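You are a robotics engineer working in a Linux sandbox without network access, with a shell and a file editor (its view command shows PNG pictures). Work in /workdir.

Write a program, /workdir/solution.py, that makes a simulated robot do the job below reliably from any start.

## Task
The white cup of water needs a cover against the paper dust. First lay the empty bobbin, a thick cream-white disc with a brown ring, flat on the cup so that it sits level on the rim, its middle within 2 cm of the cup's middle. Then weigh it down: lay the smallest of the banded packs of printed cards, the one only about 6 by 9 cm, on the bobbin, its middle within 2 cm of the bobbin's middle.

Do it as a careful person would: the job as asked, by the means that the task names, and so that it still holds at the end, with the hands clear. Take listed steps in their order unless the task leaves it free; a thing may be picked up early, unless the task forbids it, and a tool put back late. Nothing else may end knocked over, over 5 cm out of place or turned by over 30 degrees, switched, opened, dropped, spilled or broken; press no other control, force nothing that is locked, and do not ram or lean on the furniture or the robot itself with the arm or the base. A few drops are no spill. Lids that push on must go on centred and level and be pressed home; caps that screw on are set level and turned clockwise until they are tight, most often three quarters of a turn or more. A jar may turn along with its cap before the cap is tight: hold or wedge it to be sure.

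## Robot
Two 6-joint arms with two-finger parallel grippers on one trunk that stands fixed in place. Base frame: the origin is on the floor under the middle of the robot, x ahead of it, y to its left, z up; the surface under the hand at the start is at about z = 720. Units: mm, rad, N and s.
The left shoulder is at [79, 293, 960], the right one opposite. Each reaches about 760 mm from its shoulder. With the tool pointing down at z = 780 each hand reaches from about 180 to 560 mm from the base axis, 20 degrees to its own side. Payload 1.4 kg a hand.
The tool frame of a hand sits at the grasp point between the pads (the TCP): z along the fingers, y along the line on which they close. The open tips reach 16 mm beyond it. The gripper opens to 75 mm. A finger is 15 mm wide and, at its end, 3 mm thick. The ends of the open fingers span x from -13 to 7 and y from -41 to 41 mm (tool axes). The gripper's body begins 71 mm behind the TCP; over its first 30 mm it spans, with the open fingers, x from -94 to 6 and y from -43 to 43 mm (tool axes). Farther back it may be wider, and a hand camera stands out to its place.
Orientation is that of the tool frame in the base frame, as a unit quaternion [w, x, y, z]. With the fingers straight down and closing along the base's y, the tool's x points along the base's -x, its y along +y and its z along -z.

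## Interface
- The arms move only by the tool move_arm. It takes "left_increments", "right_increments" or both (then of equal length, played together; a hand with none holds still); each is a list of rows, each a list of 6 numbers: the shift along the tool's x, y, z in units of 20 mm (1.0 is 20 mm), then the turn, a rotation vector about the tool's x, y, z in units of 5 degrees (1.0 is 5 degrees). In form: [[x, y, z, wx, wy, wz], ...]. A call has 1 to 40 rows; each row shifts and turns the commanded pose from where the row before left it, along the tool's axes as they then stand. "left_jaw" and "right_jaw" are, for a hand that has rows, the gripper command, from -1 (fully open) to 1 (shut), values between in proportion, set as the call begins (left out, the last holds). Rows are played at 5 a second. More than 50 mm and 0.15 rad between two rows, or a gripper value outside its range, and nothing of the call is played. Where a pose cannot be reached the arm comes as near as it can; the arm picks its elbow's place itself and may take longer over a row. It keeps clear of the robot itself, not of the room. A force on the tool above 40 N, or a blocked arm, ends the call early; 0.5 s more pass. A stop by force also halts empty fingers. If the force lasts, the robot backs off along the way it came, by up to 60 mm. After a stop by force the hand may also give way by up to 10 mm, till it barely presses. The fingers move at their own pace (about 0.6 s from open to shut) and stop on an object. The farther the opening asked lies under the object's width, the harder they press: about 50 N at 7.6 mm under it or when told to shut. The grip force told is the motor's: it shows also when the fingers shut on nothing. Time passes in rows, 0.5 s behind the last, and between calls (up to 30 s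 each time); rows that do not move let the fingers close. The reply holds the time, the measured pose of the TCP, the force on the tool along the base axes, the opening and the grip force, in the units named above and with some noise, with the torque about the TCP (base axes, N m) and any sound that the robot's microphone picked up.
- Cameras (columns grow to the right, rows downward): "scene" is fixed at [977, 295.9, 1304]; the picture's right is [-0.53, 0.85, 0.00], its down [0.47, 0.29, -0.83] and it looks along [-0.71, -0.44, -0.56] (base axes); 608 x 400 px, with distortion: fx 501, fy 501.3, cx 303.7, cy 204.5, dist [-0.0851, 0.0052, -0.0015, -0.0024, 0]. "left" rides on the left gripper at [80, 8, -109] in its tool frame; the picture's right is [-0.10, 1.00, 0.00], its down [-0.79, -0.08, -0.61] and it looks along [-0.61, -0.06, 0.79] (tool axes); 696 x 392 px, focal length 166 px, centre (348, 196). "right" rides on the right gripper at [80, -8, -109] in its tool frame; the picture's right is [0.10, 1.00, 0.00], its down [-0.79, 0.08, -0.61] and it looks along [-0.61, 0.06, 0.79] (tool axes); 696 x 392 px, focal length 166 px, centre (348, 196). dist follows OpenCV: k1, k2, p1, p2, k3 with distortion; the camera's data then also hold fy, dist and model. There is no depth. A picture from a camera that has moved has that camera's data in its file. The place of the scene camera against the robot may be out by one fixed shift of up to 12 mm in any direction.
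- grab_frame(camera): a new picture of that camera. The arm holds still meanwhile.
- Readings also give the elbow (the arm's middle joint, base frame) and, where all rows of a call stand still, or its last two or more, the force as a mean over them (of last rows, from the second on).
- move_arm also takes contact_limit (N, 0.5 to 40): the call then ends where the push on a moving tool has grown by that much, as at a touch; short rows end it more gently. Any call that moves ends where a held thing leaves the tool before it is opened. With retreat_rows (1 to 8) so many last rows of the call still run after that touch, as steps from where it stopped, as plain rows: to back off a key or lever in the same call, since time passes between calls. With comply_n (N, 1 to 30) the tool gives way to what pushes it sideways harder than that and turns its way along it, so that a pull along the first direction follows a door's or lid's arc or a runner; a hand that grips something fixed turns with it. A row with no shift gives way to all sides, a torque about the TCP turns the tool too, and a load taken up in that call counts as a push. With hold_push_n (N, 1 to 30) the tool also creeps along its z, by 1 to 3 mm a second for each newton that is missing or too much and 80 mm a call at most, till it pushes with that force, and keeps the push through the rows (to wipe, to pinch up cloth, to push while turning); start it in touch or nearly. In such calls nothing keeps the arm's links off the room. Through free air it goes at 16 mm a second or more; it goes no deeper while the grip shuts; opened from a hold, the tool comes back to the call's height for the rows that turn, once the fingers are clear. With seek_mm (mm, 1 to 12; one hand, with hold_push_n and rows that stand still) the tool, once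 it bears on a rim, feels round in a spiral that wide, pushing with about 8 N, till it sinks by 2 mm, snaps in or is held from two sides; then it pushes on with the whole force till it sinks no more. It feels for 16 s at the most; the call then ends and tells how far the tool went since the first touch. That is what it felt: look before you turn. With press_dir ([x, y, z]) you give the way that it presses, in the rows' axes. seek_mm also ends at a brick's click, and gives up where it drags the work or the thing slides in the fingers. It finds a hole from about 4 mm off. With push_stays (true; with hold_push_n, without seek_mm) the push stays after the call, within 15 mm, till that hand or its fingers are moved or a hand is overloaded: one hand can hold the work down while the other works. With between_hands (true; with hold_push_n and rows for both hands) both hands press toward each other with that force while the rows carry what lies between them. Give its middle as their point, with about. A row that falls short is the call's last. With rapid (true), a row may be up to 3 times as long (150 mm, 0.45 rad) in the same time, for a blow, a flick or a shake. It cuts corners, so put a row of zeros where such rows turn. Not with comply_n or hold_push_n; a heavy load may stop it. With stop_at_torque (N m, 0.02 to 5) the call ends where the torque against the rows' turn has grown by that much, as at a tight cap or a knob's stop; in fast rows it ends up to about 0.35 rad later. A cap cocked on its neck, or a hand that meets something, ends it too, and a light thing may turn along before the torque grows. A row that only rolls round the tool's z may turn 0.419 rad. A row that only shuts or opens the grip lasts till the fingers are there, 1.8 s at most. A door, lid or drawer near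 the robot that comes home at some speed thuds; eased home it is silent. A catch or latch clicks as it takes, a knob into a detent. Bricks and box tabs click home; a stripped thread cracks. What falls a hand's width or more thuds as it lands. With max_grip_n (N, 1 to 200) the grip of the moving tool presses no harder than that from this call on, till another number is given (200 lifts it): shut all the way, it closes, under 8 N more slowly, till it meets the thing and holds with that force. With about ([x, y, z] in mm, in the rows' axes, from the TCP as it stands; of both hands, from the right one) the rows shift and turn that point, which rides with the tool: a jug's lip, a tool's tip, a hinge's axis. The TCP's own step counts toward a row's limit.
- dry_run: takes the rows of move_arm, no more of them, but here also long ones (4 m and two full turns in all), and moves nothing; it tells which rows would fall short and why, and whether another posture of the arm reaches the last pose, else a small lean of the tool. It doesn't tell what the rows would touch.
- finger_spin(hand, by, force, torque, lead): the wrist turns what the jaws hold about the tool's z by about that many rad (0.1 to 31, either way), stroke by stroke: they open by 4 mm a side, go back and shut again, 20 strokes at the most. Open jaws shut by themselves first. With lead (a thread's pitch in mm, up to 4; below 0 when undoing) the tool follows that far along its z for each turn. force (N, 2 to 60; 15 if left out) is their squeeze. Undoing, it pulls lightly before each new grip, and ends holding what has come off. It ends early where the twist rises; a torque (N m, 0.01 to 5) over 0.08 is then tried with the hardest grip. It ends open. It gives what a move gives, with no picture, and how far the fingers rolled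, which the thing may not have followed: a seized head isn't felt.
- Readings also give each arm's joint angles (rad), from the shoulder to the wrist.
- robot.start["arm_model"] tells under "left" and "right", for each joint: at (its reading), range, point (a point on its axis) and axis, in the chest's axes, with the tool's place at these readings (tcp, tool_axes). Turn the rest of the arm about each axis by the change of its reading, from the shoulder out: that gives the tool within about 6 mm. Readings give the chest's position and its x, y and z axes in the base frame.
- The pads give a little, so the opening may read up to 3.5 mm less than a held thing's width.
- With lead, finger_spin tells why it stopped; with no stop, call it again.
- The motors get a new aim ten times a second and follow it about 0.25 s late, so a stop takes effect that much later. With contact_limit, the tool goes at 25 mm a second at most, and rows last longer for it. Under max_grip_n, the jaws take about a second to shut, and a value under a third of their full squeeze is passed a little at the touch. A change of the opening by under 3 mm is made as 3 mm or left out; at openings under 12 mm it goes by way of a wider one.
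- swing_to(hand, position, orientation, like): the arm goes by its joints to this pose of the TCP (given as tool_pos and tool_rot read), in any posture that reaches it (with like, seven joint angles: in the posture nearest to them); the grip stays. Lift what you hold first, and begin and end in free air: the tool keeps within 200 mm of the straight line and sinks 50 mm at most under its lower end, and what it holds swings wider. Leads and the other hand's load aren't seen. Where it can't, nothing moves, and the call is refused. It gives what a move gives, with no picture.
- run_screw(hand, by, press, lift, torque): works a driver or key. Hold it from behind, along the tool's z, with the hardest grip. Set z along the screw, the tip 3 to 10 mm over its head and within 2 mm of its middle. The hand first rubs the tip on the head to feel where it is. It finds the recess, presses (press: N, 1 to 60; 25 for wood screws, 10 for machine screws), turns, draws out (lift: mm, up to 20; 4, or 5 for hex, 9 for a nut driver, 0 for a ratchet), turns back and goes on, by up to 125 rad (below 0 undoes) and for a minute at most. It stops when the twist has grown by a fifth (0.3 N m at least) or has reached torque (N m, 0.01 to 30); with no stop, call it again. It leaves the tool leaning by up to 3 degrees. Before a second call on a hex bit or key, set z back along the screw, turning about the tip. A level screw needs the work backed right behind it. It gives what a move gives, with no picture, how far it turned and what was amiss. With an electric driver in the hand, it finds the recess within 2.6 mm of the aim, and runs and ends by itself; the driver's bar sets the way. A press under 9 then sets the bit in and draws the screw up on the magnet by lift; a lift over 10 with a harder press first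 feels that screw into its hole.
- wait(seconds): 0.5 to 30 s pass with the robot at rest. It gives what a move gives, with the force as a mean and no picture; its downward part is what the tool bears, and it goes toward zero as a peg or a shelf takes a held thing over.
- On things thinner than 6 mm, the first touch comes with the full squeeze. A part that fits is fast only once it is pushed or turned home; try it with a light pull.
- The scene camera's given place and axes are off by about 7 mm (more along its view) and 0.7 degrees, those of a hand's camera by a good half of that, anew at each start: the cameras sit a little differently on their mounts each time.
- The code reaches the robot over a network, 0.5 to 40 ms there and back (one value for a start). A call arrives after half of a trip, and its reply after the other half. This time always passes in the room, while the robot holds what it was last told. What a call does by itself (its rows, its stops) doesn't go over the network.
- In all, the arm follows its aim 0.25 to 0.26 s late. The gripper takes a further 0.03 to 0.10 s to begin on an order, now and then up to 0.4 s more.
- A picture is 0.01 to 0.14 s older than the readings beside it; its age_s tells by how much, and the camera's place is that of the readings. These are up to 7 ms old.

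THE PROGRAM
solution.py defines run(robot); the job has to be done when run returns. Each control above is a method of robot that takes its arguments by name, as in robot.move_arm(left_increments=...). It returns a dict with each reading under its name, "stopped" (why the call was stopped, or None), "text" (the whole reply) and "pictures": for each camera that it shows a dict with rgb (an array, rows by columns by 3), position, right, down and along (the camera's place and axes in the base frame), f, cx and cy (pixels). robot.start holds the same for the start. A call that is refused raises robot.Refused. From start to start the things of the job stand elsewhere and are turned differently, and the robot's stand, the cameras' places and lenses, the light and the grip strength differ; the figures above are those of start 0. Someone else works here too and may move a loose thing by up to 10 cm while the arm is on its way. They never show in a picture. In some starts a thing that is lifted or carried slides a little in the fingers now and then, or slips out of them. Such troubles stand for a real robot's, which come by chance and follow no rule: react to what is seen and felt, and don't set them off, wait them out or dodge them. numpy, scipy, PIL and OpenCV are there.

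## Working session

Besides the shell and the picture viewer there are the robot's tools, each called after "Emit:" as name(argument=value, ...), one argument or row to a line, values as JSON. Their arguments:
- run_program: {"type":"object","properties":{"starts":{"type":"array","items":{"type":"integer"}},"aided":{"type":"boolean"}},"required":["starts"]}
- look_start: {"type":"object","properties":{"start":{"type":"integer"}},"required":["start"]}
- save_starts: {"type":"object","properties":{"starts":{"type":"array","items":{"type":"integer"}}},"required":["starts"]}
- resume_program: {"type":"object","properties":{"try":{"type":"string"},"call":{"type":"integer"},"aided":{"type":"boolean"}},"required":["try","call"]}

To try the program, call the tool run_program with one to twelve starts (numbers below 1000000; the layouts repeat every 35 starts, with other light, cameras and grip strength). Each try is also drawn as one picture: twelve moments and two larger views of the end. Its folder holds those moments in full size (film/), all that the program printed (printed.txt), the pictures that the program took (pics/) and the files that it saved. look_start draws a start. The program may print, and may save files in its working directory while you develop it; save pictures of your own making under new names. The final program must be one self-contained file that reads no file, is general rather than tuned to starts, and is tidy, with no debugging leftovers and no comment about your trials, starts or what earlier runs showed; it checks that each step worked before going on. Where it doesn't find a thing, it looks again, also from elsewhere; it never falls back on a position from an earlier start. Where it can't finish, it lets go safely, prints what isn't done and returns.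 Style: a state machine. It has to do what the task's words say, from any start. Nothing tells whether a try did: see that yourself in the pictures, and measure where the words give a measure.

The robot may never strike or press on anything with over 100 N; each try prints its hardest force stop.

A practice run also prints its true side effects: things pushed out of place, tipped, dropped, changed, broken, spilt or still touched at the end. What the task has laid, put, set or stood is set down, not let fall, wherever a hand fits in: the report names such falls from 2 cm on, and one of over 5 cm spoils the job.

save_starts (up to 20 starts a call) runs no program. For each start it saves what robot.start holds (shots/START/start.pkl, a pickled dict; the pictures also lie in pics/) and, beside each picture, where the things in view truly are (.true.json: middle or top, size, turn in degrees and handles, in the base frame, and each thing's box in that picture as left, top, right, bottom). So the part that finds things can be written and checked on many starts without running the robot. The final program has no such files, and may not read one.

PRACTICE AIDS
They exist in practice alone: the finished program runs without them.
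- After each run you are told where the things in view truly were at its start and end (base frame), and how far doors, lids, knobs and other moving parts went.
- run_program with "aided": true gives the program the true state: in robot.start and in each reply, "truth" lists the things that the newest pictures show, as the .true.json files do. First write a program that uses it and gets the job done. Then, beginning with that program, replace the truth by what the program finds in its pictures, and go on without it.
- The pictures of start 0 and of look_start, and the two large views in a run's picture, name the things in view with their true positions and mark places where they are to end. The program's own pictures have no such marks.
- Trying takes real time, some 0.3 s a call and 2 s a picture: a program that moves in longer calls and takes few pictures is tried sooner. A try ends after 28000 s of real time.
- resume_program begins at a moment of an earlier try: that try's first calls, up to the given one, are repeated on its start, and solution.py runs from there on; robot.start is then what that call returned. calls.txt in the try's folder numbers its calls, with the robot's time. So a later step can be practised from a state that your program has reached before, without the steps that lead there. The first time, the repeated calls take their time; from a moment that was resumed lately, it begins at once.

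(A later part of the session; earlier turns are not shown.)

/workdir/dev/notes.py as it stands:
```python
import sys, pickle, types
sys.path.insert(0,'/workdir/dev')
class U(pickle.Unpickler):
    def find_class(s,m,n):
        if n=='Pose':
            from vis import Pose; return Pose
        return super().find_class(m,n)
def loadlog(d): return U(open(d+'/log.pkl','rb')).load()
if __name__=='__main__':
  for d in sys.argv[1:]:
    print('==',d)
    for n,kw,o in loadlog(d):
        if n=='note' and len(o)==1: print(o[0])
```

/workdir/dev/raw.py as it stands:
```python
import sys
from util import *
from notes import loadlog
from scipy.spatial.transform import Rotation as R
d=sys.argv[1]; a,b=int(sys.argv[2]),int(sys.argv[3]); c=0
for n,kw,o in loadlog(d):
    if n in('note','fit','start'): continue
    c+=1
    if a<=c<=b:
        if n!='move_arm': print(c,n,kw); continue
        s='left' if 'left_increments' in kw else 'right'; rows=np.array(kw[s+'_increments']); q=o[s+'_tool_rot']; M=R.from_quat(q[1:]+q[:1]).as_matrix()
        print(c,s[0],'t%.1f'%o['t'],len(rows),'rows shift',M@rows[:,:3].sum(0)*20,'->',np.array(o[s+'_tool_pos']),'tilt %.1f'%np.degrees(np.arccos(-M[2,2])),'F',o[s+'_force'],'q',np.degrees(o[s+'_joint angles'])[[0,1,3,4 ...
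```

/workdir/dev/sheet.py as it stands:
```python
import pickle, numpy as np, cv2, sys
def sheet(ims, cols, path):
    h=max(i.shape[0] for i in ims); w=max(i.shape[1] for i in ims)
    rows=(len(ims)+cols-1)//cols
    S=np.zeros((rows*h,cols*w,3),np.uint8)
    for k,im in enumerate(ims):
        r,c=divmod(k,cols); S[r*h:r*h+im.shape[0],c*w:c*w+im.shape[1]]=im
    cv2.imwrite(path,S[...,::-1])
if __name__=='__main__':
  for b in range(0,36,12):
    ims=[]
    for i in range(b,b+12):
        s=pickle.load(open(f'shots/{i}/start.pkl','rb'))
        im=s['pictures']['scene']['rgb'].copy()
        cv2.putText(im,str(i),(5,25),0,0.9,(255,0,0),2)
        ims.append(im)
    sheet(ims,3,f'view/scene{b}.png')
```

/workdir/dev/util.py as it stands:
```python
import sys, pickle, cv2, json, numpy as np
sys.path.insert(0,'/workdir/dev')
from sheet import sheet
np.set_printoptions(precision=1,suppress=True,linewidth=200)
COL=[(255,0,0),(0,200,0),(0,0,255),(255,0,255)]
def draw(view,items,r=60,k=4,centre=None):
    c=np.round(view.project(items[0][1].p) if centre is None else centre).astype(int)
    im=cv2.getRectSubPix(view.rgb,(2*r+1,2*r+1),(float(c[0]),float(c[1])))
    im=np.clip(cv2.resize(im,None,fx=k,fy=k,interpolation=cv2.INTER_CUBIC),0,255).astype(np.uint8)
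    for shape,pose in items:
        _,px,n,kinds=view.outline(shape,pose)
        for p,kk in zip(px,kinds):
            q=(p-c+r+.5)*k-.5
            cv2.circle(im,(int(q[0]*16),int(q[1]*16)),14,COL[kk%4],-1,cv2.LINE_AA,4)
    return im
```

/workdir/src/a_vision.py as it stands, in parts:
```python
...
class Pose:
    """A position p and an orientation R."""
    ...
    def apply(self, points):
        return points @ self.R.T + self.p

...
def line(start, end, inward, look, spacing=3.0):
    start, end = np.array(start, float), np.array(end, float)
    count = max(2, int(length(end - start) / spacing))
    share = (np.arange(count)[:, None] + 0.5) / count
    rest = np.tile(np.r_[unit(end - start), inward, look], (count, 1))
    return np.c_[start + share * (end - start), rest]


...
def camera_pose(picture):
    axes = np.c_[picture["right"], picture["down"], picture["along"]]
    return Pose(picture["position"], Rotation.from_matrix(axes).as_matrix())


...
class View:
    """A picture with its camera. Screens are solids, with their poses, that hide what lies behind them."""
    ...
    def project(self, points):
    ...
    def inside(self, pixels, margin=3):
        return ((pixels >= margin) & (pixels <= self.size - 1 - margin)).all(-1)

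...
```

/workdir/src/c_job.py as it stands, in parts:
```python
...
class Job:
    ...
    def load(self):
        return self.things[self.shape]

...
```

View /workdir/runs/011_start25/film.png

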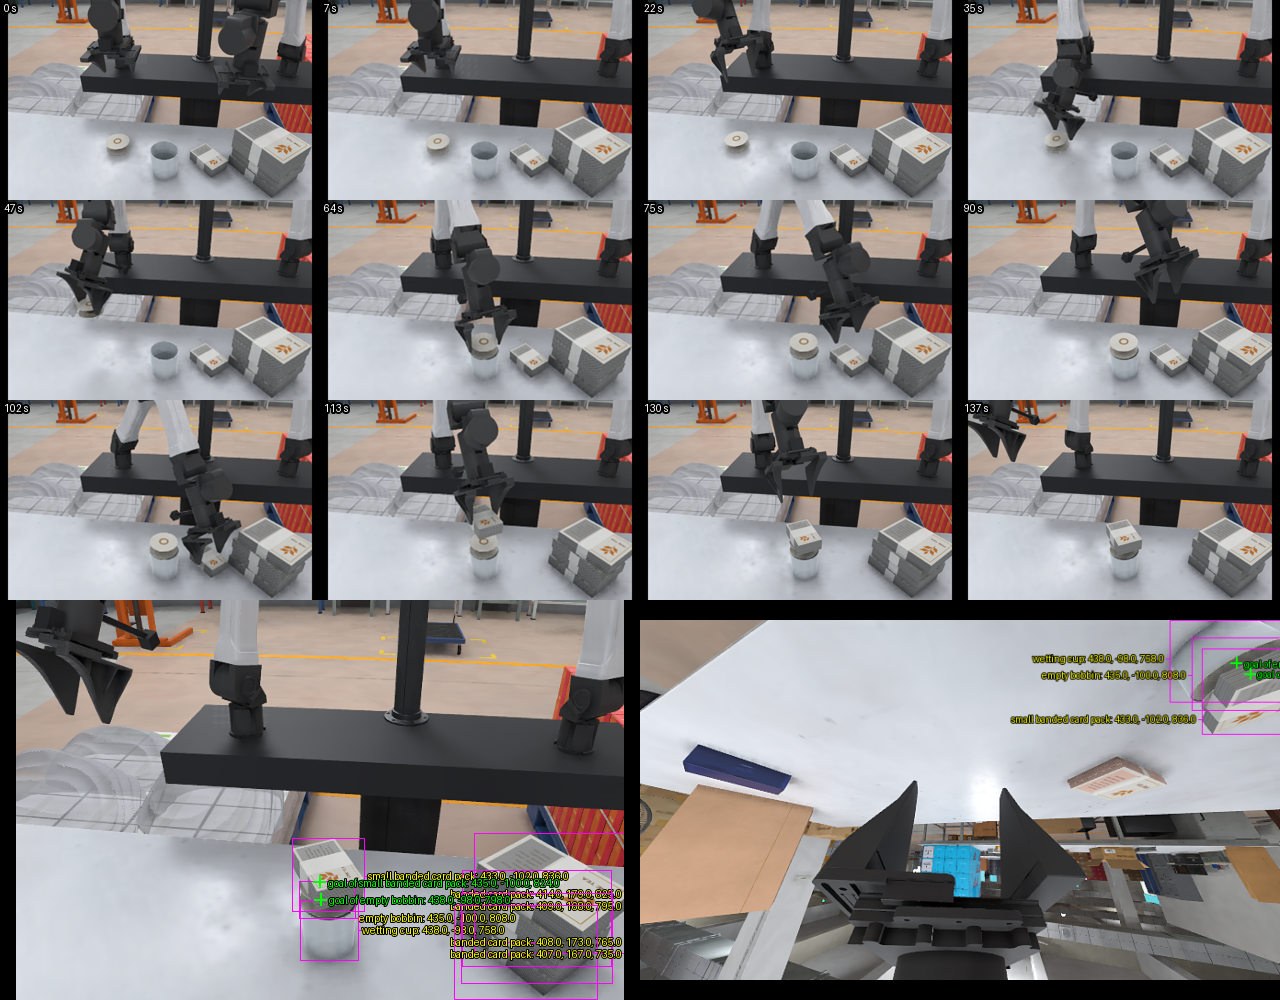

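```bash
cd /workdir && python3 dev/notes.py runs/011_start25 | grep -vE "search" | sed -n 75,110p | cut -c1-170; python3 dev/raw.py runs/011_start25 69 90 | cut -c1-200; FULL=1 RAW=1 python3 dev/show.py runs/011_start25 2 18 19 20 22 23 24
```

```text
   grip pack right h42 t33.0 o4 cost 1.1 spot None twist [ 1.7  1.8 -1.1] mount q0.96
# approach call 68
  -- picture 18 right call 71 E[ 435 -100  808] t0 W[438 -98 758] t0 S[396  20 735] t0
     fit pack q0.88 [392.3  24.7 738.6] d [ 1.2 -9.9  3.6] lean [-0.5 -0.1] doubt 35.0
   grip pack right h42 t33.0 o4 cost 1.1 spot None twist [ 2.   2.1 -1.4] mount q0.96
# reach_in call 71
  -- picture 19 right call 73 E[ 435 -100  808] t0 W[438 -98 758] t0 S[396  20 735] t0
     fit pack q0.86 [393.5  22.5 739.6] d [ 1.  -0.8  1.1] lean [0.1 0. ] doubt 12.0
   follow 3 miss [-0.  -0.1  0.8] lag [-2.8 -1.8 -0.2] slack 181
  -- picture 20 right call 77 E[ 435 -100  808] t0 W[438 -98 758] t0 S[396  20 735] t0
     fit pack q0.79 [393.6  23.7 740.1] d [0.1 1.1 0.5] lean [-0.2 -0.2] doubt 6.0
!! noted the hand is blocked
# recover call 84
# survey call 88
  -- picture 21 scene call 89 E[ 435 -100  808] t0 W[438 -98 758] t0 S[396  20 735] t0
# plan call 89
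   grip pack right h42 t33.0 o4 cost 1.2 spot None twist [ 2.2  2.1 -1.5] mount q0.96
# approach call 89
  -- picture 22 right call 92 E[ 435 -100  808] t0 W[438 -98 758] t0 S[396  20 735] t0
     fit pack q0.88 [393.3  23.  738.7] d [  2.1 -11.5   3.7] lean [0.2 0.3] doubt 35.0
   grip pack right h42 t33.0 o4 cost 1.1 spot None twist [ 1.9  2.2 -1.3] mount q0.96
# reach_in call 92
  -- picture 23 right call 94 E[ 435 -100  808] t0 W[438 -98 758] t0 S[396  20 735] t0
     fit pack q0.86 [393.8  22.  739.6] d [ 1.4 -1.4  1.1] lean [ 0.2 -0. ] doubt 12.0
   follow 3 miss [-0.1 -0.9 -0. ] lag [-3.4 -0.4  2. ] slack 179
  -- picture 24 right call 98 E[ 435 -100  808] t0 W[438 -98 758] t0 S[396  20 735] t0
     fit pack q0.82 [394.1  23.1 739.9] d [0.3 0.8 0.2] lean [-0.   0.1] doubt 6.0
   follow 5 miss [1.5 1.8 0.9] lag [1.4 0.9 4.3] slack 183
  -- picture 25 right call 104 E[ 435 -100  808] t0 W[438 -98 758] t0 S[396  20 735] t0
     fit pack q0.74 [393.4  23.6 741.1] d [-0.6  0.5  1.2] lean [-0.1 -0.2] doubt 6.0
# grasp call 104
# lift call 105
   follow 3 miss [0.4 0.8 0. ] lag [ -7.4  -5.9 -10.8] slack 178
  -- picture 26 right call 109 E[ 435 -100  808] t0 W[438 -98 758] t0 S[396  18 752] t0
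     fit pack q0.67 [393.9  22.  758.9] d [-0.2 -0.4 -7.2] lean [0.1 0.4] held
     in hand [ 1.4 -0.2 13.1] pitch 32.8 open 59.5 49.6
69 r t72.5 5 rows shift [-49.3 121.2   0.4] -> [357.    4.4 941.6] tilt 35.3 F [-3.6, -4.4, -2.5] q [ 45.5  12.3 104.   28.4  90.6   4.2] open 75.0  
70 r t73.4 2 rows shift [  0.4   0.4 -58.3] -> [358.6   6.9 885.2] tilt 35.4 F [0.4, 0.4, 2.7] q [ 45.6  16.7 112.1  15.7  90.6   4.2] open 75.0  
71 grab_frame {'camera': 'right'}
72 r t74.8 3 rows shift [ 15.5   1.5 -68.4] -> [372.8   9.  819. ] tilt 35.8 F [0.4, 1.4, 2.3] q [ 44.2  26.4 115.9   2.   89.8   3.5] open 75.0  
73 grab_frame {'camera': 'right'}
74 r t76.1 2 rows shift [  3.8   1.8 -12.9] -> [374.2   8.2 802.1] tilt 35.0 F [-2.9, -0.9, 1.3] q [ 44.   29.2 115.9  -0.1  89.7   3.3] open 75.0  
75 r t77.0 2 rows shift [ 6.3  4.4 -9. ] -> [380.1  10.4 791.9] tilt 34.7 F [-3.1, -2.5, 0.7] q [ 43.7  31.7 114.5  -1.1  89.6   3. ] open 75.0  
76 r t77.9 2 rows shift [  4.2   4.  -11.7] -> [384.3  14.7 779.5] tilt 34.7 F [-3.7, -3.4, 2.1] q [ 43.7  34.5 113.4  -2.7  89.6   3. ] open 75.0  
77 grab_frame {'camera': 'right'}
78 r t78.9 1 rows shift [ 1.2  1.2 -6.6] -> [386.   16.8 773.6] tilt 35.1 F [-1.8, -2.0, 1.9] q [ 43.4  35.8 113.1  -4.   88.7   2.8] open 75.0  
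79 r t79.6 1 rows shift [ 0.8  0.3 -7.2] -> [386.9  17.4 766.9] tilt 35.1 F [-2.5, -1.3, 2.6] q [ 43.4  37.  113.   -5.2  88.7   2.8] open 75.0  
80 r t80.3 1 rows shift [ 1.1  0.9 -7.1] -> [387.2  17.7 760.5] tilt 35.1 F [-2.8, -2.7, 1.9] q [ 43.4  38.1 113.   -6.2  88.6   2.8] open 75.0  
81 r t81.0 1 rows shift [ 2.2  1.9 -7.2] -> [392.8  22.6 758.9] tilt 36.3 F [-4.6, -3.8, 3.2] q [ 43.3  39.2 112.1  -7.5  88.3   2.7] open 75.0  
82 r t81.9 2 rows shift [ -1.9  -1.4 -12.3] -> [397.3  28.1 756.5] tilt 37.9 F [-2.6, -2.7, 6.7] q [ 43.3  40.2 111.9  -9.9  88.3   2.9] open 75.0  
83 r t82.8 2 rows shift [ -6.4  -6.9 -10.3] -> [395.8  28.  753.4] tilt 37.5 F [-3.1, -2.5, 6.0] q [ 43.3  40.6 111.9 -10.   87.9   3.1] open 75.0  
84 r t84.2 4 rows shift [11.5 15.3 24.7] -> [396.3  29.4 754.9] tilt 37.7 F [-0.6, -1.5, 0.6] q [ 43.3  40.5 111.8 -10.   87.7   3.1] open 75.0  
85 wait {'seconds': 1.5}
86 r t87.5 4 rows shift [-13.  -12.5  25. ] -> [383.3  16.9 774.9] tilt 37.5 F [2.6, 2.1, -2.2] q [ 43.3  34.7 116.1  -8.1  87.7   3. ] open 75.0  
87 r t88.6 3 rows shift [-23.1 -22.1  30. ] -> [361.4  -4.3 806.5] tilt 37.6 F [4.5, 4.2, -2.9] q [ 43.3  24.7 123.3  -5.5  87.7   3. ] open 75.0  
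88 r t90.5 7 rows shift [  3.2   3.9 131.5] -> [360.6  -4.7 934.9] tilt 36.6 F [0.2, -0.5, -2.5] q [ 43.3  10.9 107.9  24.6  87.7   2.9] open 75.0  
89 grab_frame {'camera': 'scene'}
90 r t93.8 1 rows shift [-3.3  9.4 -0.2] -> [359.1   3.8 943.7] tilt 36.1 F [-1.7, -4.0, -1.1] q [ 44.8  11.8 104.6  27.5  89.4   4. ] open 75.0  
```

View /workdir/view/m.png

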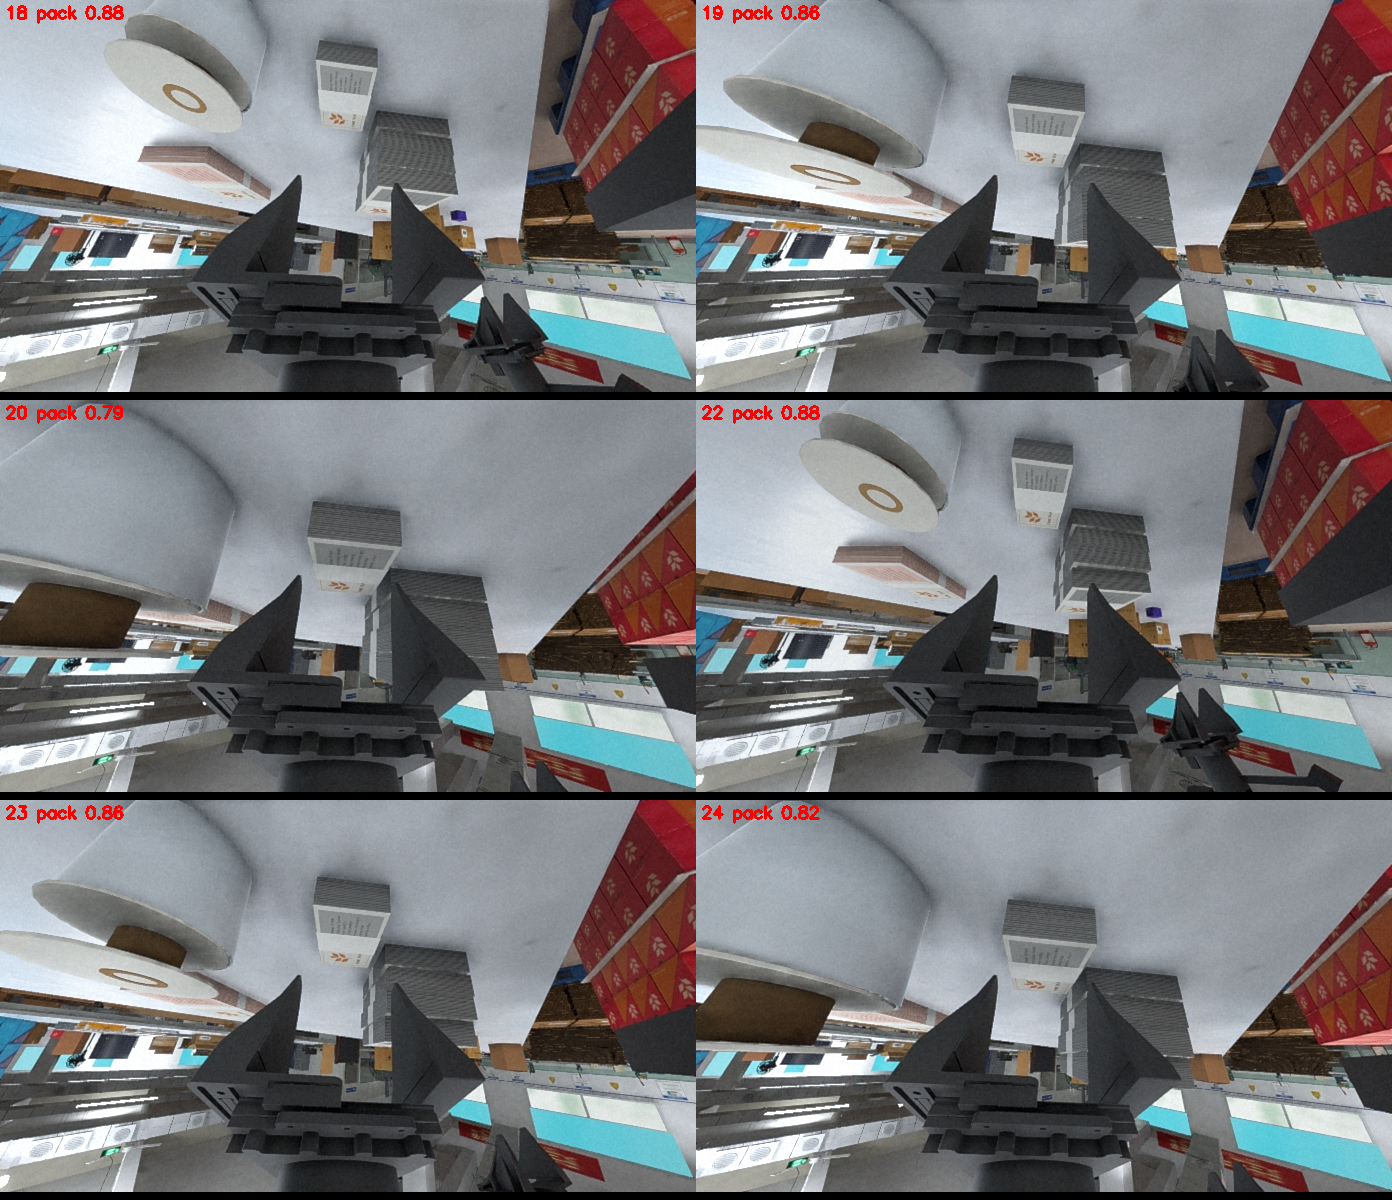

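```bash
cd /workdir && ls shots/25 shots/25/pics; python3 - <<'E'
import json,glob
t=json.load(open(glob.glob('shots/25/pics/*scene*.true.json')[0]))
for x in (t if isinstance(t,list) else t['things']): print(x)
E
python3 - <<'E'
import sys,pickle; sys.path[:0]=['/workdir/dev','/workdir/src']
from util import *
from a_vision import *
ims=[]
for n in (3,9,17,2,27,13):
    s=pickle.load(open(f'/workdir/shots/{n}/start.pkl','rb')); p=s['pictures']['scene']; v=View(p,camera_pose(p))
    for side in ('left','right'):
        w,x,y,z=s[side+'_tool_rot']; T=Pose(s[side+'_tool_pos'],Rotation.from_quat([x,y,z,w]).as_matrix())
        c=v.project(T.apply(np.array([-20,0,-60.])))
        if not v.inside(c,20): continue
        x0,y0=int(c[0])-70,int(c[1])-70; k=3
        im=cv2.warpAffine(np.asarray(p['rgb']),np.array([[k,0,-k*x0],[0,k,-k*y0]],float),(420,420),flags=cv2.INTER_CUBIC)
        im=(255*(im/255.)**0.6).astype(np.uint8)
        def L(a,b,col):
            q=(v.project(T.apply(np.array([a,b],float)))-[x0,y0])*k; cv2.line(im,tuple(map(int,q[0])),tuple(map(int,q[1])),col,1,cv2.LINE_AA)
        for sy in (1,-1):
            for xx in (-94,6): L((xx,43*sy,-71),(xx,43*sy,-101),(255,0,0)); L((xx,-43,-71),(xx,43,-71),(255,0,0))
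            L((-94,43*sy,-71),(6,43*sy,-71),(255,0,0)); L((0,38*sy,16),(6,65*sy,-70),(0,255,0))
        ims.append(im)
sheet(ims[:8],4,'/workdir/view/m.png')
E
```

```text
shots/25:
pics
start.pkl

shots/25/pics:
000_left.json
000_left.png
000_left.true.json
000_right.json
000_right.png
000_right.true.json
000_scene.json
000_scene.png
000_scene.true.json
{'name': 'empty bobbin', 'centre': [362.0, -249.0, 733.0], 'size': [72.0, 72.0, 26.0], 'yaw': -151.0, 'tilt': 0, 'foot_top_z': [720.0, 746.0], 'box': [195, 268, 244, 312]}
{'name': 'wetting cup', 'centre': [438.0, -98.0, 758.0], 'size': [74.0, 72.0, 75.0], 'yaw': 92.0, 'tilt': 0, 'foot_top_z': [720.0, 795.0], 'box': [284, 281, 342, 360]}
{'name': 'small banded card pack', 'centre': [396.0, 20.0, 735.0], 'size': [90.0, 60.0, 30.0], 'yaw': -138.0, 'tilt': 0, 'foot_top_z': [720.0, 750.0], 'box': [363, 286, 441, 356]}
{'name': 'banded card pack', 'centre': [410.0, 168.0, 825.0], 'size': [150.0, 110.0, 30.0], 'yaw': -142.0, 'tilt': 0, 'foot_top_z': [810.0, 840.0], 'box': [449, 232, 608, 349]}
{'name': 'banded card pack', 'centre': [409.0, 168.0, 795.0], 'size': [150.0, 110.0, 30.0], 'yaw': -141.0, 'tilt': 0, 'foot_top_z': [780.0, 810.0], 'box': [446, 274, 598, 366]}
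{'name': 'banded card pack', 'centre': [408.0, 172.0, 765.0], 'size': [150.0, 110.0, 30.0], 'yaw': -140.0, 'tilt': 0, 'foot_top_z': [750.0, 780.0], 'box': [445, 293, 596, 383]}
{'name': 'banded card pack', 'centre': [407.0, 167.0, 735.0], 'size': [150.0, 110.0, 30.0], 'yaw': -139.0, 'tilt': 0, 'foot_top_z': [720.0, 750.0], 'box': [438, 306, 581, 399]}
```

View /workdir/view/m.png

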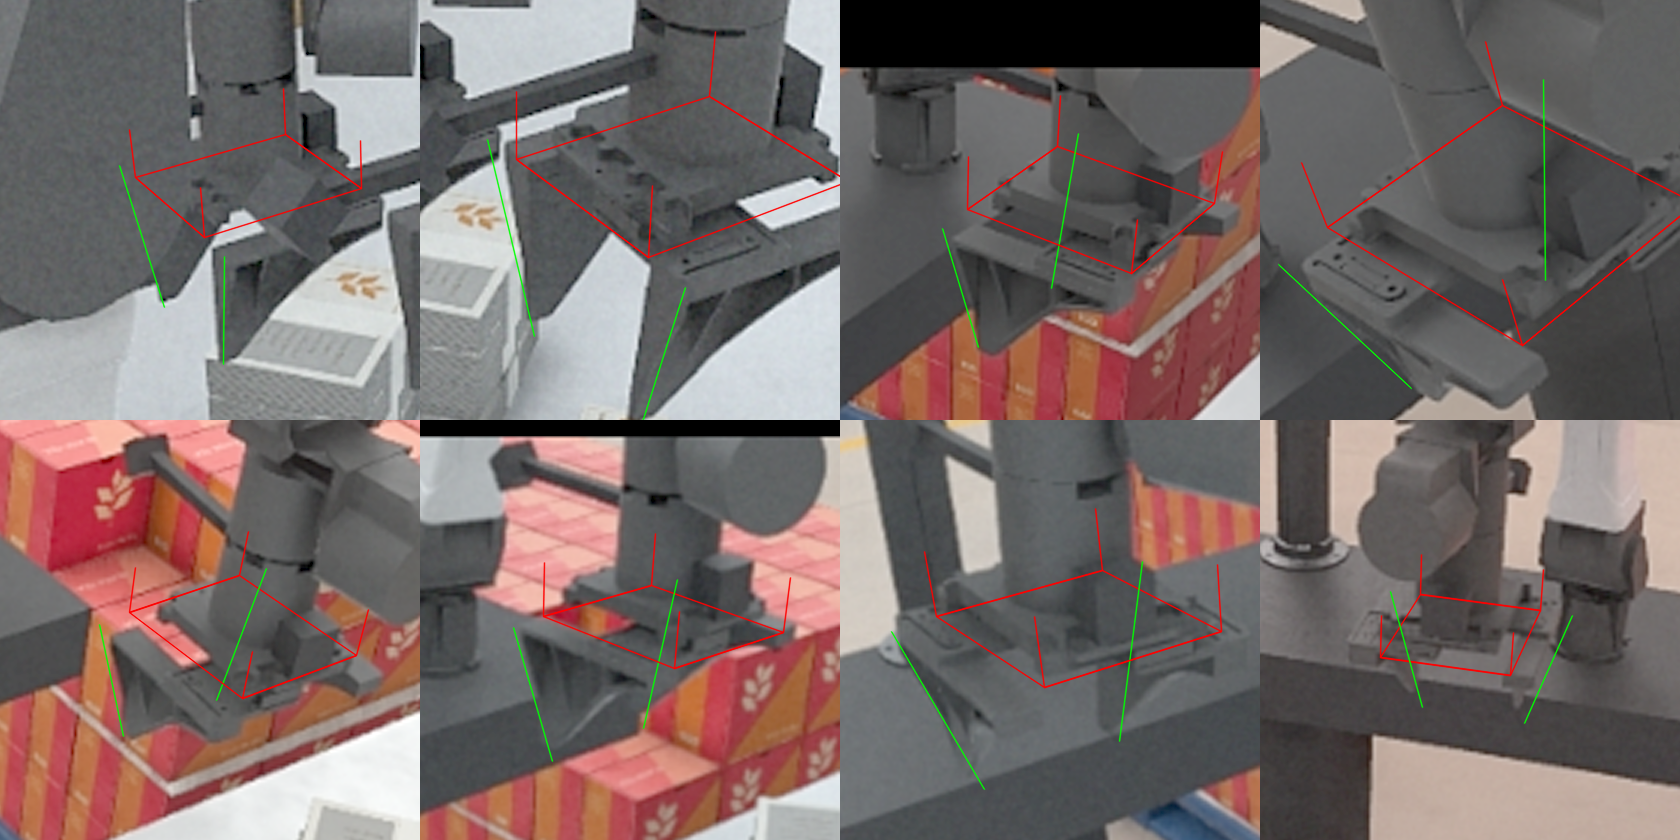

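```bash
cd /workdir; ls; wc -l src/*; cat src/a_vision.py
```

```text
build.sh
dev
pics
runs
shots
solution.py
src
src_v9
start0
view
  458 src/a_vision.py
  273 src/b_arm.py
  405 src/c_job.py
 1136 total
"""Covers the cup with the bobbin, then weighs the bobbin down with the small pack of cards.

Things are found by matching their edges in a picture: roughly by the scene camera, then
closely by the camera of the hand that works on them. Lengths are in mm, angles in rad.
"""

import itertools
from dataclasses import dataclass

import cv2
import numpy as np
from scipy.spatial.transform import Rotation

UP = np.array([0.0, 0.0, 1.0])
FLAT = np.array([1.0, 1.0, 0.0])
TABLE = 720.0
WORK_AREA = np.array([[200.0, -650.0], [900.0, 650.0]])


# ---------------------------------------------------------------- geometry

def length(vector):
    return float(np.linalg.norm(vector))


def unit(vectors):
    return vectors / (np.linalg.norm(vectors, axis=-1, keepdims=True) + 1e-12)


def turn(vector):
    return cv2.Rodrigues(np.asarray(vector, float))[0]


def turn_of(matrix):
    return Rotation.from_matrix(matrix).as_rotvec()


def direction(heading):
    return np.array([np.cos(heading), np.sin(heading), 0.0])


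def heading_of(vector):
    return float(np.arctan2(vector[1], vector[0]))


class Pose:
    """A position p and an orientation R."""

    def __init__(self, p, R=None):
        self.p = np.array(p, float)
        self.R = np.eye(3) if R is None else np.array(R, float)

    def __matmul__(self, other):
        return Pose(self.p + self.R @ other.p, self.R @ other.R)

    def inverse(self):
        return Pose(-self.R.T @ self.p, self.R.T)

    def apply(self, points):
        return points @ self.R.T + self.p

    def local(self, points):
        return (points - self.p) @ self.R

    def moved(self, shift, spin=(0.0, 0.0, 0.0)):
        return Pose(self.p + shift, turn(spin) @ self.R)

    @property
    def levelling(self):
        """The turn that would set this pose's z upright."""
        axis = np.cross(self.R[:, 2], UP)
        return unit(axis) * np.arctan2(length(axis), self.R[2, 2])


def prism(radius, low, high, sides=20):
    """An upright convex solid, as the normals and offsets of its faces."""
    normals = [direction(2 * np.pi * side / sides) for side in range(sides)]
    return np.vstack([normals, UP, -UP]), np.r_[np.full(sides, radius), high, -low]


def block(half):
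    return np.vstack([np.eye(3), -np.eye(3)]), np.r_[half, half]


def hidden(solid, eye, points):
    """Which of the points the convex solid hides from the eye."""
    normals, offsets = solid
    rate = (points - eye) @ normals.T
    rate = np.where(np.abs(rate) < 1e-9, 1e-9, rate)
    share = (offsets - normals @ eye) / rate
    enter = np.where(rate < 0, share, 0.0).max(1)
    leave = np.where(rate > 0, share, 1.0).min(1)
    return np.maximum(enter, 0.0) < np.minimum(leave, 1.0)


# ---------------------------------------------------------------- shapes
# An edge is a list of samples: point, tangent, inward direction, and the look of its inner side.

DARK, CREAM, BROWN, ANY = range(4)


def circle(radius, z, count, look, inward=1.0):
    angles = (np.arange(count) + 0.5) * 2 * np.pi / count
    out = np.c_[np.cos(angles), np.sin(angles), np.zeros(count)]
    return np.c_[out * radius + UP * z, np.cross(UP, out), -out * inward, np.full(count, look)]


def line(start, end, inward, look, spacing=3.0):
    start, end = np.array(start, float), np.array(end, float)
    count = max(2, int(length(end - start) / spacing))
    share = (np.arange(count)[:, None] + 0.5) / count
    rest = np.tile(np.r_[unit(end - start), inward, look], (count, 1))
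    return np.c_[start + share * (end - start), rest]


def flanks(radius, low, high, eye, look, taper=0.0):
    """The two side outlines of an upright round body whose radius is given at its top."""
    ratio = (radius + taper * (eye[2] - high)) / max(length(eye[:2]), 1e-6)
    spread = np.arccos(np.clip(ratio, -1.0, 1.0))
    foot = radius - taper * (high - low)
    sides = [direction(heading_of(eye) + sign * spread) for sign in (-1, 1)]
    return np.vstack([line(out * foot + UP * low, out * radius + UP * high, -out, look) for out in sides])


def facing(samples, eye):
    return samples[np.einsum("ij,ij->i", eye - samples[:, :3], samples[:, 6:9]) < 0]


class Cup:
    name = "cup"
    half, radius, bore, taper = 37.5, 36.3, 34.3, 0.05
    yaws = (0.0,)
    solids = ()
    hull = prism(radius, -half, half)

    def edges(self, eye):
        outside = flanks(self.radius, 8 - self.half, self.half, eye, ANY, self.taper)
        if eye[2] < self.half + 5:
            return outside
        water = circle(self.bore - self.taper * self.half, 0.0, 48, DARK)
        at_rim = water[:, :2] + (eye[:2] - water[:, :2]) * self.half / eye[2]
        water = water[np.linalg.norm(at_rim, axis=1) < self.bore - 2]
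        return np.vstack([outside, water, circle(self.bore, self.half, 72, DARK)])


class Bobbin:
    name = "bobbin"
    half, radius, waist, core, ring = 13.0, 36.0, 11.0, 13.2, (7.7, 12.0)
    yaws = (0.0,)
    solids = (prism(radius - 0.8, waist, half - 0.1), prism(radius - 0.8, 0.1 - half, -waist - 0.1),
              prism(core - 0.5, 1 - half, half - 1))
    hull = prism(radius + 1, -half - 1, half + 1)
    # The bobbin nearly fills the open fingers, so they run in from the side around its upper flange.
    width, squeeze, overhangs = 72.0, 12.0, (0.0,)
    way_in = ((36.0, 65.0), (33.0, 32.0), (30.0, 11.0), (15.0, 5.0), (0.0, 0.0))

    def edges(self, eye):
        side = 1.0 if eye[2] >= 0 else -1.0
        top = side * self.half
        return np.vstack([circle(self.radius, top, 64, CREAM),
                          facing(circle(self.radius, -top, 64, CREAM), eye),
                          circle(self.core, -side * self.waist, 24, DARK),
                          flanks(self.core, -self.waist, self.waist, eye, DARK),
                          circle(self.ring[1], top, 28, BROWN),
                          circle(self.ring[0], top, 20, BROWN, inward=-1.0)])


class Pack:
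    name = "pack"
    size = np.array([45.0, 30.0, 15.0])
    half, radius, band, panel = 15.0, 50.0, 14.5, (14.5, 40.6, 26.4)
    yaws = tuple(np.arange(24) * np.pi / 12)
    solids = (block(size - 0.3),)
    hull = block(size + 1)
    width, squeeze, overhangs = 60.0, 45.0, (4.0, 14.0, 24.0)
    way_in = ((22.0, 68.0), (8.0, 34.0), (0.0, 0.0))

    def edges(self, eye):
        axes, top = np.eye(3), (2, 1.0)
        faces = list(itertools.product(range(3), (1.0, -1.0)))
        seen = [(axis, sign) for axis, sign in faces if sign * eye[axis] > self.size[axis] + 0.03 * length(eye)]
        # From low down, the pack stands out against the room rather than against the pale table.
        side_look = DARK if eye[2] > self.half + 0.2 * length(eye) else ANY
        rows = []
        for face, other in itertools.product(seen, faces):
            if face[0] == other[0] or (other in seen and other != top):
                continue
            along = 3 - face[0] - other[0]
            middle = (axes[face[0]] * face[1] + axes[other[0]] * other[1]) * self.size
            run = axes[along] * (self.size[along] - 1.0)
            border = line(middle - run, middle + run, -axes[other[0]] * other[1], CREAM if face == top else side_look)
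            border[np.abs(border[:, 0]) < self.band, 9] = ANY
            rows.append(border)
        for (axis, sign), end in itertools.product(seen, (1.0, -1.0)):
            if axis == 1:
                middle = np.array([end * self.band, sign * self.size[1], 0.0])
                rows.append(line(middle - UP * (self.half - 2), middle + UP * (self.half - 2), axes[0] * end, DARK))
        if top in seen:
            (a, b, w), z = self.panel, self.half
            rows += [line((a, -w, z), (a, w, z), axes[0], DARK), line((b, -w, z), (b, w, z), -axes[0], DARK),
                     line((a, w, z), (b, w, z), -axes[1], DARK), line((a, -w, z), (b, -w, z), axes[1], DARK)]
        return np.vstack(rows) if rows else np.zeros((0, 10))


class Fingers:
    """The open fingers, in the tool frame."""

    gap = 38.1
    inner = ((4.0, 15.4), (-4.5, 15.8), (-10.0, 10.8), (-19.0, 0.3), (-33.0, -21.5))
    outer = ((2.7, 11.0), (4.3, 3.0), (5.5, -5.0), (8.3, -16.0), (13.1, -27.0), (19.3, -42.0))
    yaws = (0.0,)
    solids = ()

    def edges(self, eye):
        rows = []
        for side in (1.0, -1.0):
            inner = [(x, side * self.gap, z) for x, z in self.inner]
            outer = [(6.0, side * (self.gap + y), z) for y, z in self.outer]
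            rows += [line(a, b, (0, side, 0), DARK, 1.5) for a, b in zip(inner, inner[1:])]
            rows += [line(a, b, (0, -side, 0), DARK, 1.5) for a, b in zip(outer, outer[1:])]
        return np.vstack(rows)

    @staticmethod
    def hulls(opening):
        offsets = np.array([0.5 - opening / 2, 8.5 + opening / 2, 8.0, 20.5, 18.0, 200.0])
        return [(np.array([[0, -side, 0], [0, side, 0.36], [1, 0, 0], [-1, 0, 0.8], UP, -UP]), offsets)
                for side in (1.0, -1.0)]


CUP, BOBBIN, PACK, FINGERS = Cup(), Bobbin(), Pack(), Fingers()


# ---------------------------------------------------------------- pictures

def camera_pose(picture):
    axes = np.c_[picture["right"], picture["down"], picture["along"]]
    return Pose(picture["position"], Rotation.from_matrix(axes).as_matrix())


def likeness(slopes, normals, looks):
    """The strength of the wanted kind of edge across the normals, and a score for it from 0 to 1."""
    nx, ny = normals[..., 0], normals[..., 1]
    light, light_along = slopes[..., 0] * nx + slopes[..., 1] * ny, slopes[..., 1] * nx - slopes[..., 0] * ny
    warm, warm_along = slopes[..., 2] * nx + slopes[..., 3] * ny, slopes[..., 3] * nx - slopes[..., 2] * ny
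    strength = np.choose(looks, [-light, 0.7 * np.abs(light) + 1.5 * warm, 0.7 * (warm - light), np.abs(light)])
    strength = np.maximum(strength, 0.0)
    clutter = 6 * light_along ** 2 + 3 * warm_along ** 2 + 0.012 ** 2
    return strength, strength ** 2 / (strength ** 2 + clutter)


class View:
    """A picture with its camera. Screens are solids, with their poses, that hide what lies behind them."""

    PAD = 100

    def __init__(self, picture, pose):
        self.pose = pose
        self.screens = []
        self.focal = np.array([picture["f"], picture.get("fy", picture["f"])])
        self.centre = np.array([picture["cx"], picture["cy"]]) - 0.5
        self.dist = picture.get("dist")
        rgb = np.asarray(picture["rgb"], np.float32)
        light = rgb.mean(2)
        pale = (light >= np.percentile(light, 55)) & (np.ptp(rgb, axis=2) < 0.22 * light)
        rgb = rgb / np.maximum(np.median(rgb[pale] if pale.any() else rgb.reshape(-1, 3), axis=0), 1)
        self.light = rgb.mean(2)
        self.size = np.array(light.shape[::-1])
        channels = (cv2.GaussianBlur(self.light, (0, 0), 0.7), cv2.GaussianBlur(rgb[..., 0] - rgb[..., 2], (0, 0), 1))
        self.slopes = np.dstack([cv2.Sobel(channel, cv2.CV_32F, dx, 1 - dx, ksize=1) / 2
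                                 for channel in channels for dx in (1, 0)])
        self.vote_maps = {}

    def project(self, points):
        local = self.pose.local(points)
        xy = local[..., :2] / np.maximum(local[..., 2:], 1e-3)
        if self.dist is not None:
            k1, k2, p1, p2, k3 = self.dist
            x, y = xy[..., 0], xy[..., 1]
            r2 = np.minimum(x * x + y * y, 2.0)
            gain = 1 + r2 * (k1 + r2 * (k2 + r2 * k3))
            xy = np.stack([x * gain + 2 * p1 * x * y + p2 * (r2 + 2 * x * x),
                           y * gain + 2 * p2 * x * y + p1 * (r2 + 2 * y * y)], -1)
        return xy * self.focal + self.centre

    def ray(self, pixel):
        """The line of sight through a pixel, scaled to a depth of 1."""
        xy = (pixel - self.centre) / self.focal
        for _ in range(0 if self.dist is None else 5):
            xy = xy + (pixel - self.project(self.pose.apply(np.r_[xy, 1.0]))) / self.focal
        return self.pose.R @ np.r_[xy, 1.0]

    def at_height(self, pose, z):
        """The pose, slid along its line of sight to the height z."""
        sight = pose.p - self.pose.p
        return Pose(self.pose.p + sight * (z - self.pose.p[2]) / sight[2], pose.R)

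    def inside(self, pixels, margin=3):
        return ((pixels >= margin) & (pixels <= self.size - 1 - margin)).all(-1)

    def outline(self, shape, pose):
        """The shape's unhidden edge samples: their points, pixels, inward normals in the picture and looks."""
        eye = pose.local(self.pose.p)
        rows = shape.edges(eye)
        for solid in shape.solids:
            rows = rows[~hidden(solid, eye, rows[:, :3])]
        for solid, place in self.screens:
            rows = rows[~hidden(solid, place.local(self.pose.p), place.local(pose.apply(rows[:, :3])))]
        points = rows[:, :3]
        pixels = self.project(pose.apply(points))
        along = self.project(pose.apply(points + 0.2 * rows[:, 3:6])) - pixels
        inward = self.project(pose.apply(points + 0.2 * rows[:, 6:9])) - pixels
        normals = unit(along)[:, ::-1] * [1.0, -1.0]
        normals[(normals * inward).sum(1) < 0] *= -1
        return points, pixels, normals, rows[:, 9].astype(int)

    @staticmethod
    def sample(image, pixels):
        pixels = pixels.astype(np.float32)
        return cv2.remap(image, pixels[..., 0], pixels[..., 1], cv2.INTER_LINEAR, borderMode=cv2.BORDER_REPLICATE)

    def votes(self, look, sector):
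        """A padded map of the scores of one kind of edge that faces one of 16 ways."""
        if (look, sector) not in self.vote_maps:
            score = likeness(self.slopes, direction(sector * np.pi / 8).astype(np.float32), look)[1]
            score = cv2.GaussianBlur(cv2.dilate(score.astype(np.float32), np.ones((3, 3))), (0, 0), 0.8)
            self.vote_maps[look, sector] = np.pad(score, self.PAD)
        return self.vote_maps[look, sector]


# ---------------------------------------------------------------- matching

@dataclass
class Match:
    pose: Pose
    quality: float


NO_MATCH = Match(Pose(np.zeros(3)), 0.0)


def best(matches):
    return max(matches, key=lambda match: match.quality)


def slide(view, shape, pose, reach):
    """Shifts the shape's outline by up to reach pixels to where it fits best."""
    _, pixels, normals, looks = view.outline(shape, pose)
    keep = view.inside(pixels, reach + 1 - view.PAD)
    if keep.sum() < 20:
        return Match(pose, 0.0)
    sectors = np.round(np.arctan2(normals[:, 1], normals[:, 0]) * 8 / np.pi).astype(int) % 16
    corners = np.round(pixels[keep]).astype(int) + view.PAD - reach
    span = 2 * reach + 1
    total = np.zeros((span, span), np.float32)
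    for (u, v), sector, look in zip(corners, sectors[keep], looks[keep]):
        total += view.votes(look, sector)[v:v + span, u:u + span]
    v, u = np.unravel_index(total.argmax(), total.shape)
    ray = view.ray(view.project(pose.p) + [u - reach, v - reach])
    return Match(Pose(view.pose.p + ray * view.pose.local(pose.p)[2], pose.R), total.max() / len(pixels))


def nearest_edges(view, pixels, normals, looks, reach):
    """For each sample, where along its normal the picture's edge lies, and that edge's score."""
    steps = np.arange(-reach - 0.5, reach + 0.51, 0.5)
    probes = pixels[:, None] + normals[:, None] * steps[:, None]
    along = normals[:, None, ::-1] * [1.0, -1.0]
    slopes = sum(view.sample(view.slopes, probes + along * k) for k in (-1, 0, 1)) / 3
    strength, score = likeness(slopes, normals[:, None], looks[:, None])
    before, here, after = strength[:, :-2], strength[:, 1:-1], strength[:, 2:]
    score = np.where((here >= before) & (here > after), score[:, 1:-1], 0.0)
    peak = (score * here ** 0.3 * np.exp(-0.5 * (steps[1:-1] / reach) ** 2)).argmax(1)
    before, here, after, score = (values[np.arange(len(peak)), peak] for values in (before, here, after, score))
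    offset = steps[peak + 1] + 0.25 * np.clip((before - after) / np.minimum(before - 2 * here + after, -1e-9), -1, 1)
    return (pixels * normals).sum(1) + offset, score


def refine(view, shape, pose, prior, spread, axes=np.eye(3)):
    """Fits all six freedoms of the pose; spread tells how far each, along the axes, may stray from the prior."""
    axes = np.kron(np.eye(2), axes)
    stiffness = axes @ np.diag(1.0 / np.square(spread)) @ axes.T
    for reach in (4, 3, 2, 2, 1.5, 1.5):
        samples = view.outline(shape, pose)
        shown = view.inside(samples[1])
        if shown.sum() < 20:
            return Match(pose, 0.0)
        points, pixels, normals, looks = (values[shown] for values in samples)
        target, score = nearest_edges(view, pixels, normals, looks, reach)
        for _ in range(3):
            world = pose.apply(points)
            pixels = view.project(world)
            miss = target - (pixels * normals).sum(1)
            pull = np.stack([((view.project(world + 0.1 * axis) - pixels) * normals).sum(1) / 0.1
                             for axis in np.eye(3)], 1)
            jacobian = np.c_[pull, np.cross(world - pose.p, pull)]
            weight = 2 * score / (1 + (miss / (0.3 * reach)) ** 2) ** 2
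            strayed = np.r_[pose.p - prior.p, turn_of(pose.R @ prior.R.T)]
            step = np.linalg.solve(jacobian.T @ (jacobian * weight[:, None]) + stiffness,
                                   jacobian.T @ (weight * miss) - stiffness @ strayed)
            pose = pose.moved(step[:3], step[3:])
    agreement = score * np.exp(-0.5 * (miss / 0.8) ** 2)
    return Match(pose, float(agreement.sum() / max(shown.sum(), 0.7 * len(shown))))


def match_near(view, shape, guess, doubt, sway):
    """Matches a shape that lies within about doubt mm of the guess and leans by about sway."""
    sight = guess.p - view.pose.p
    reach = int(np.clip(view.focal[0] * (1.2 * doubt / length(sight) + sway), 6, 48))
    stretches = 1 + doubt / length(sight) * np.linspace(-1, 1, 5 if doubt > 8 else 3)
    pitches = (-1.5 * sway, 0.0, 1.5 * sway) if sway > 0.02 else (0.0,)
    yaws = (-0.08, 0.0, 0.08) if len(shape.yaws) > 1 else (0.0,)
    rough = [slide(view, shape, guess.moved(sight * (stretch - 1), view.pose.R[:, 0] * pitch + UP * yaw), reach)
             for stretch, pitch, yaw in itertools.product(stretches, pitches, yaws)]
    rough.sort(key=lambda match: -match.quality)
    spread = [doubt, doubt, doubt, sway, sway, 0.1]
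    return best([refine(view, shape, pose, guess, spread) for pose in [guess] + [m.pose for m in rough[:4]]])


def match_held(view, shape, tool, in_hand):
    """Matches a thing in the fingers, which keep it centred and square but may let it slide down and pitch."""
    held = tool @ in_hand
    spread = [3.0, 0.7, 3.0, 0.01, 0.06, 0.01]
    stayed = refine(view, shape, held, held, spread, tool.R)
    slides = [held.moved(-drop * UP, pitch * tool.R[:, 1])
              for drop, pitch in itertools.product(np.arange(4.0, 29.0, 4.0), (-0.17, 0.0, 0.17))]
    slid = best([refine(view, shape, pose, pose, spread, tool.R) for pose in slides])
    return slid if slid.quality > stayed.quality + 0.08 else stayed


def search(view, shape, z, sway):
    """The best matches in the whole picture of a level shape whose middle is at the height z."""
    pitch = int(0.11 * view.focal[0])
    rough = []
    for pixel in itertools.product(*(range(pitch // 3, size + pitch // 3, pitch) for size in view.size)):
        ray = view.ray(np.array(pixel, float))
        depth = (z - view.pose.p[2]) / min(ray[2], -1e-6)
        spot = view.pose.p + ray * depth
        if 60 < depth < 3.5 * view.focal[0] and in_work_area(spot):
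            rough += [slide(view, shape, Pose(spot, turn(UP * yaw)), int(0.6 * pitch) + 1) for yaw in shape.yaws]
    poses = []
    for match in sorted(rough, key=lambda match: -match.quality):
        if len(poses) < 6 and all(length(match.pose.p - other.p) > 15 or length(match.pose.R - other.R) > 0.5
                                  for other in poses):
            poses.append(view.at_height(match.pose, z))
    return [refine(view, shape, pose, pose, [15, 15, 15, sway, sway, 0.2]) for pose in poses]


def in_work_area(point):
    return bool(np.all((WORK_AREA[0] < point[:2]) & (point[:2] < WORK_AREA[1])))


def bare(view, point, radius=80.0):
    """Whether the view shows nothing but plain table around the point."""
    steps = np.arange(-radius, radius + 1, 4.0)
    patch = np.stack(np.meshgrid(point[0] + steps, point[1] + steps, [TABLE]), -1)[:, :, 0]
    pixels = view.project(patch)
    if not in_work_area(point) or not view.inside(pixels).all():
        return False
    return bool(view.sample(view.light, pixels).min() > 0.7 and np.abs(view.sample(view.slopes, pixels)).max() < 0.04)
```

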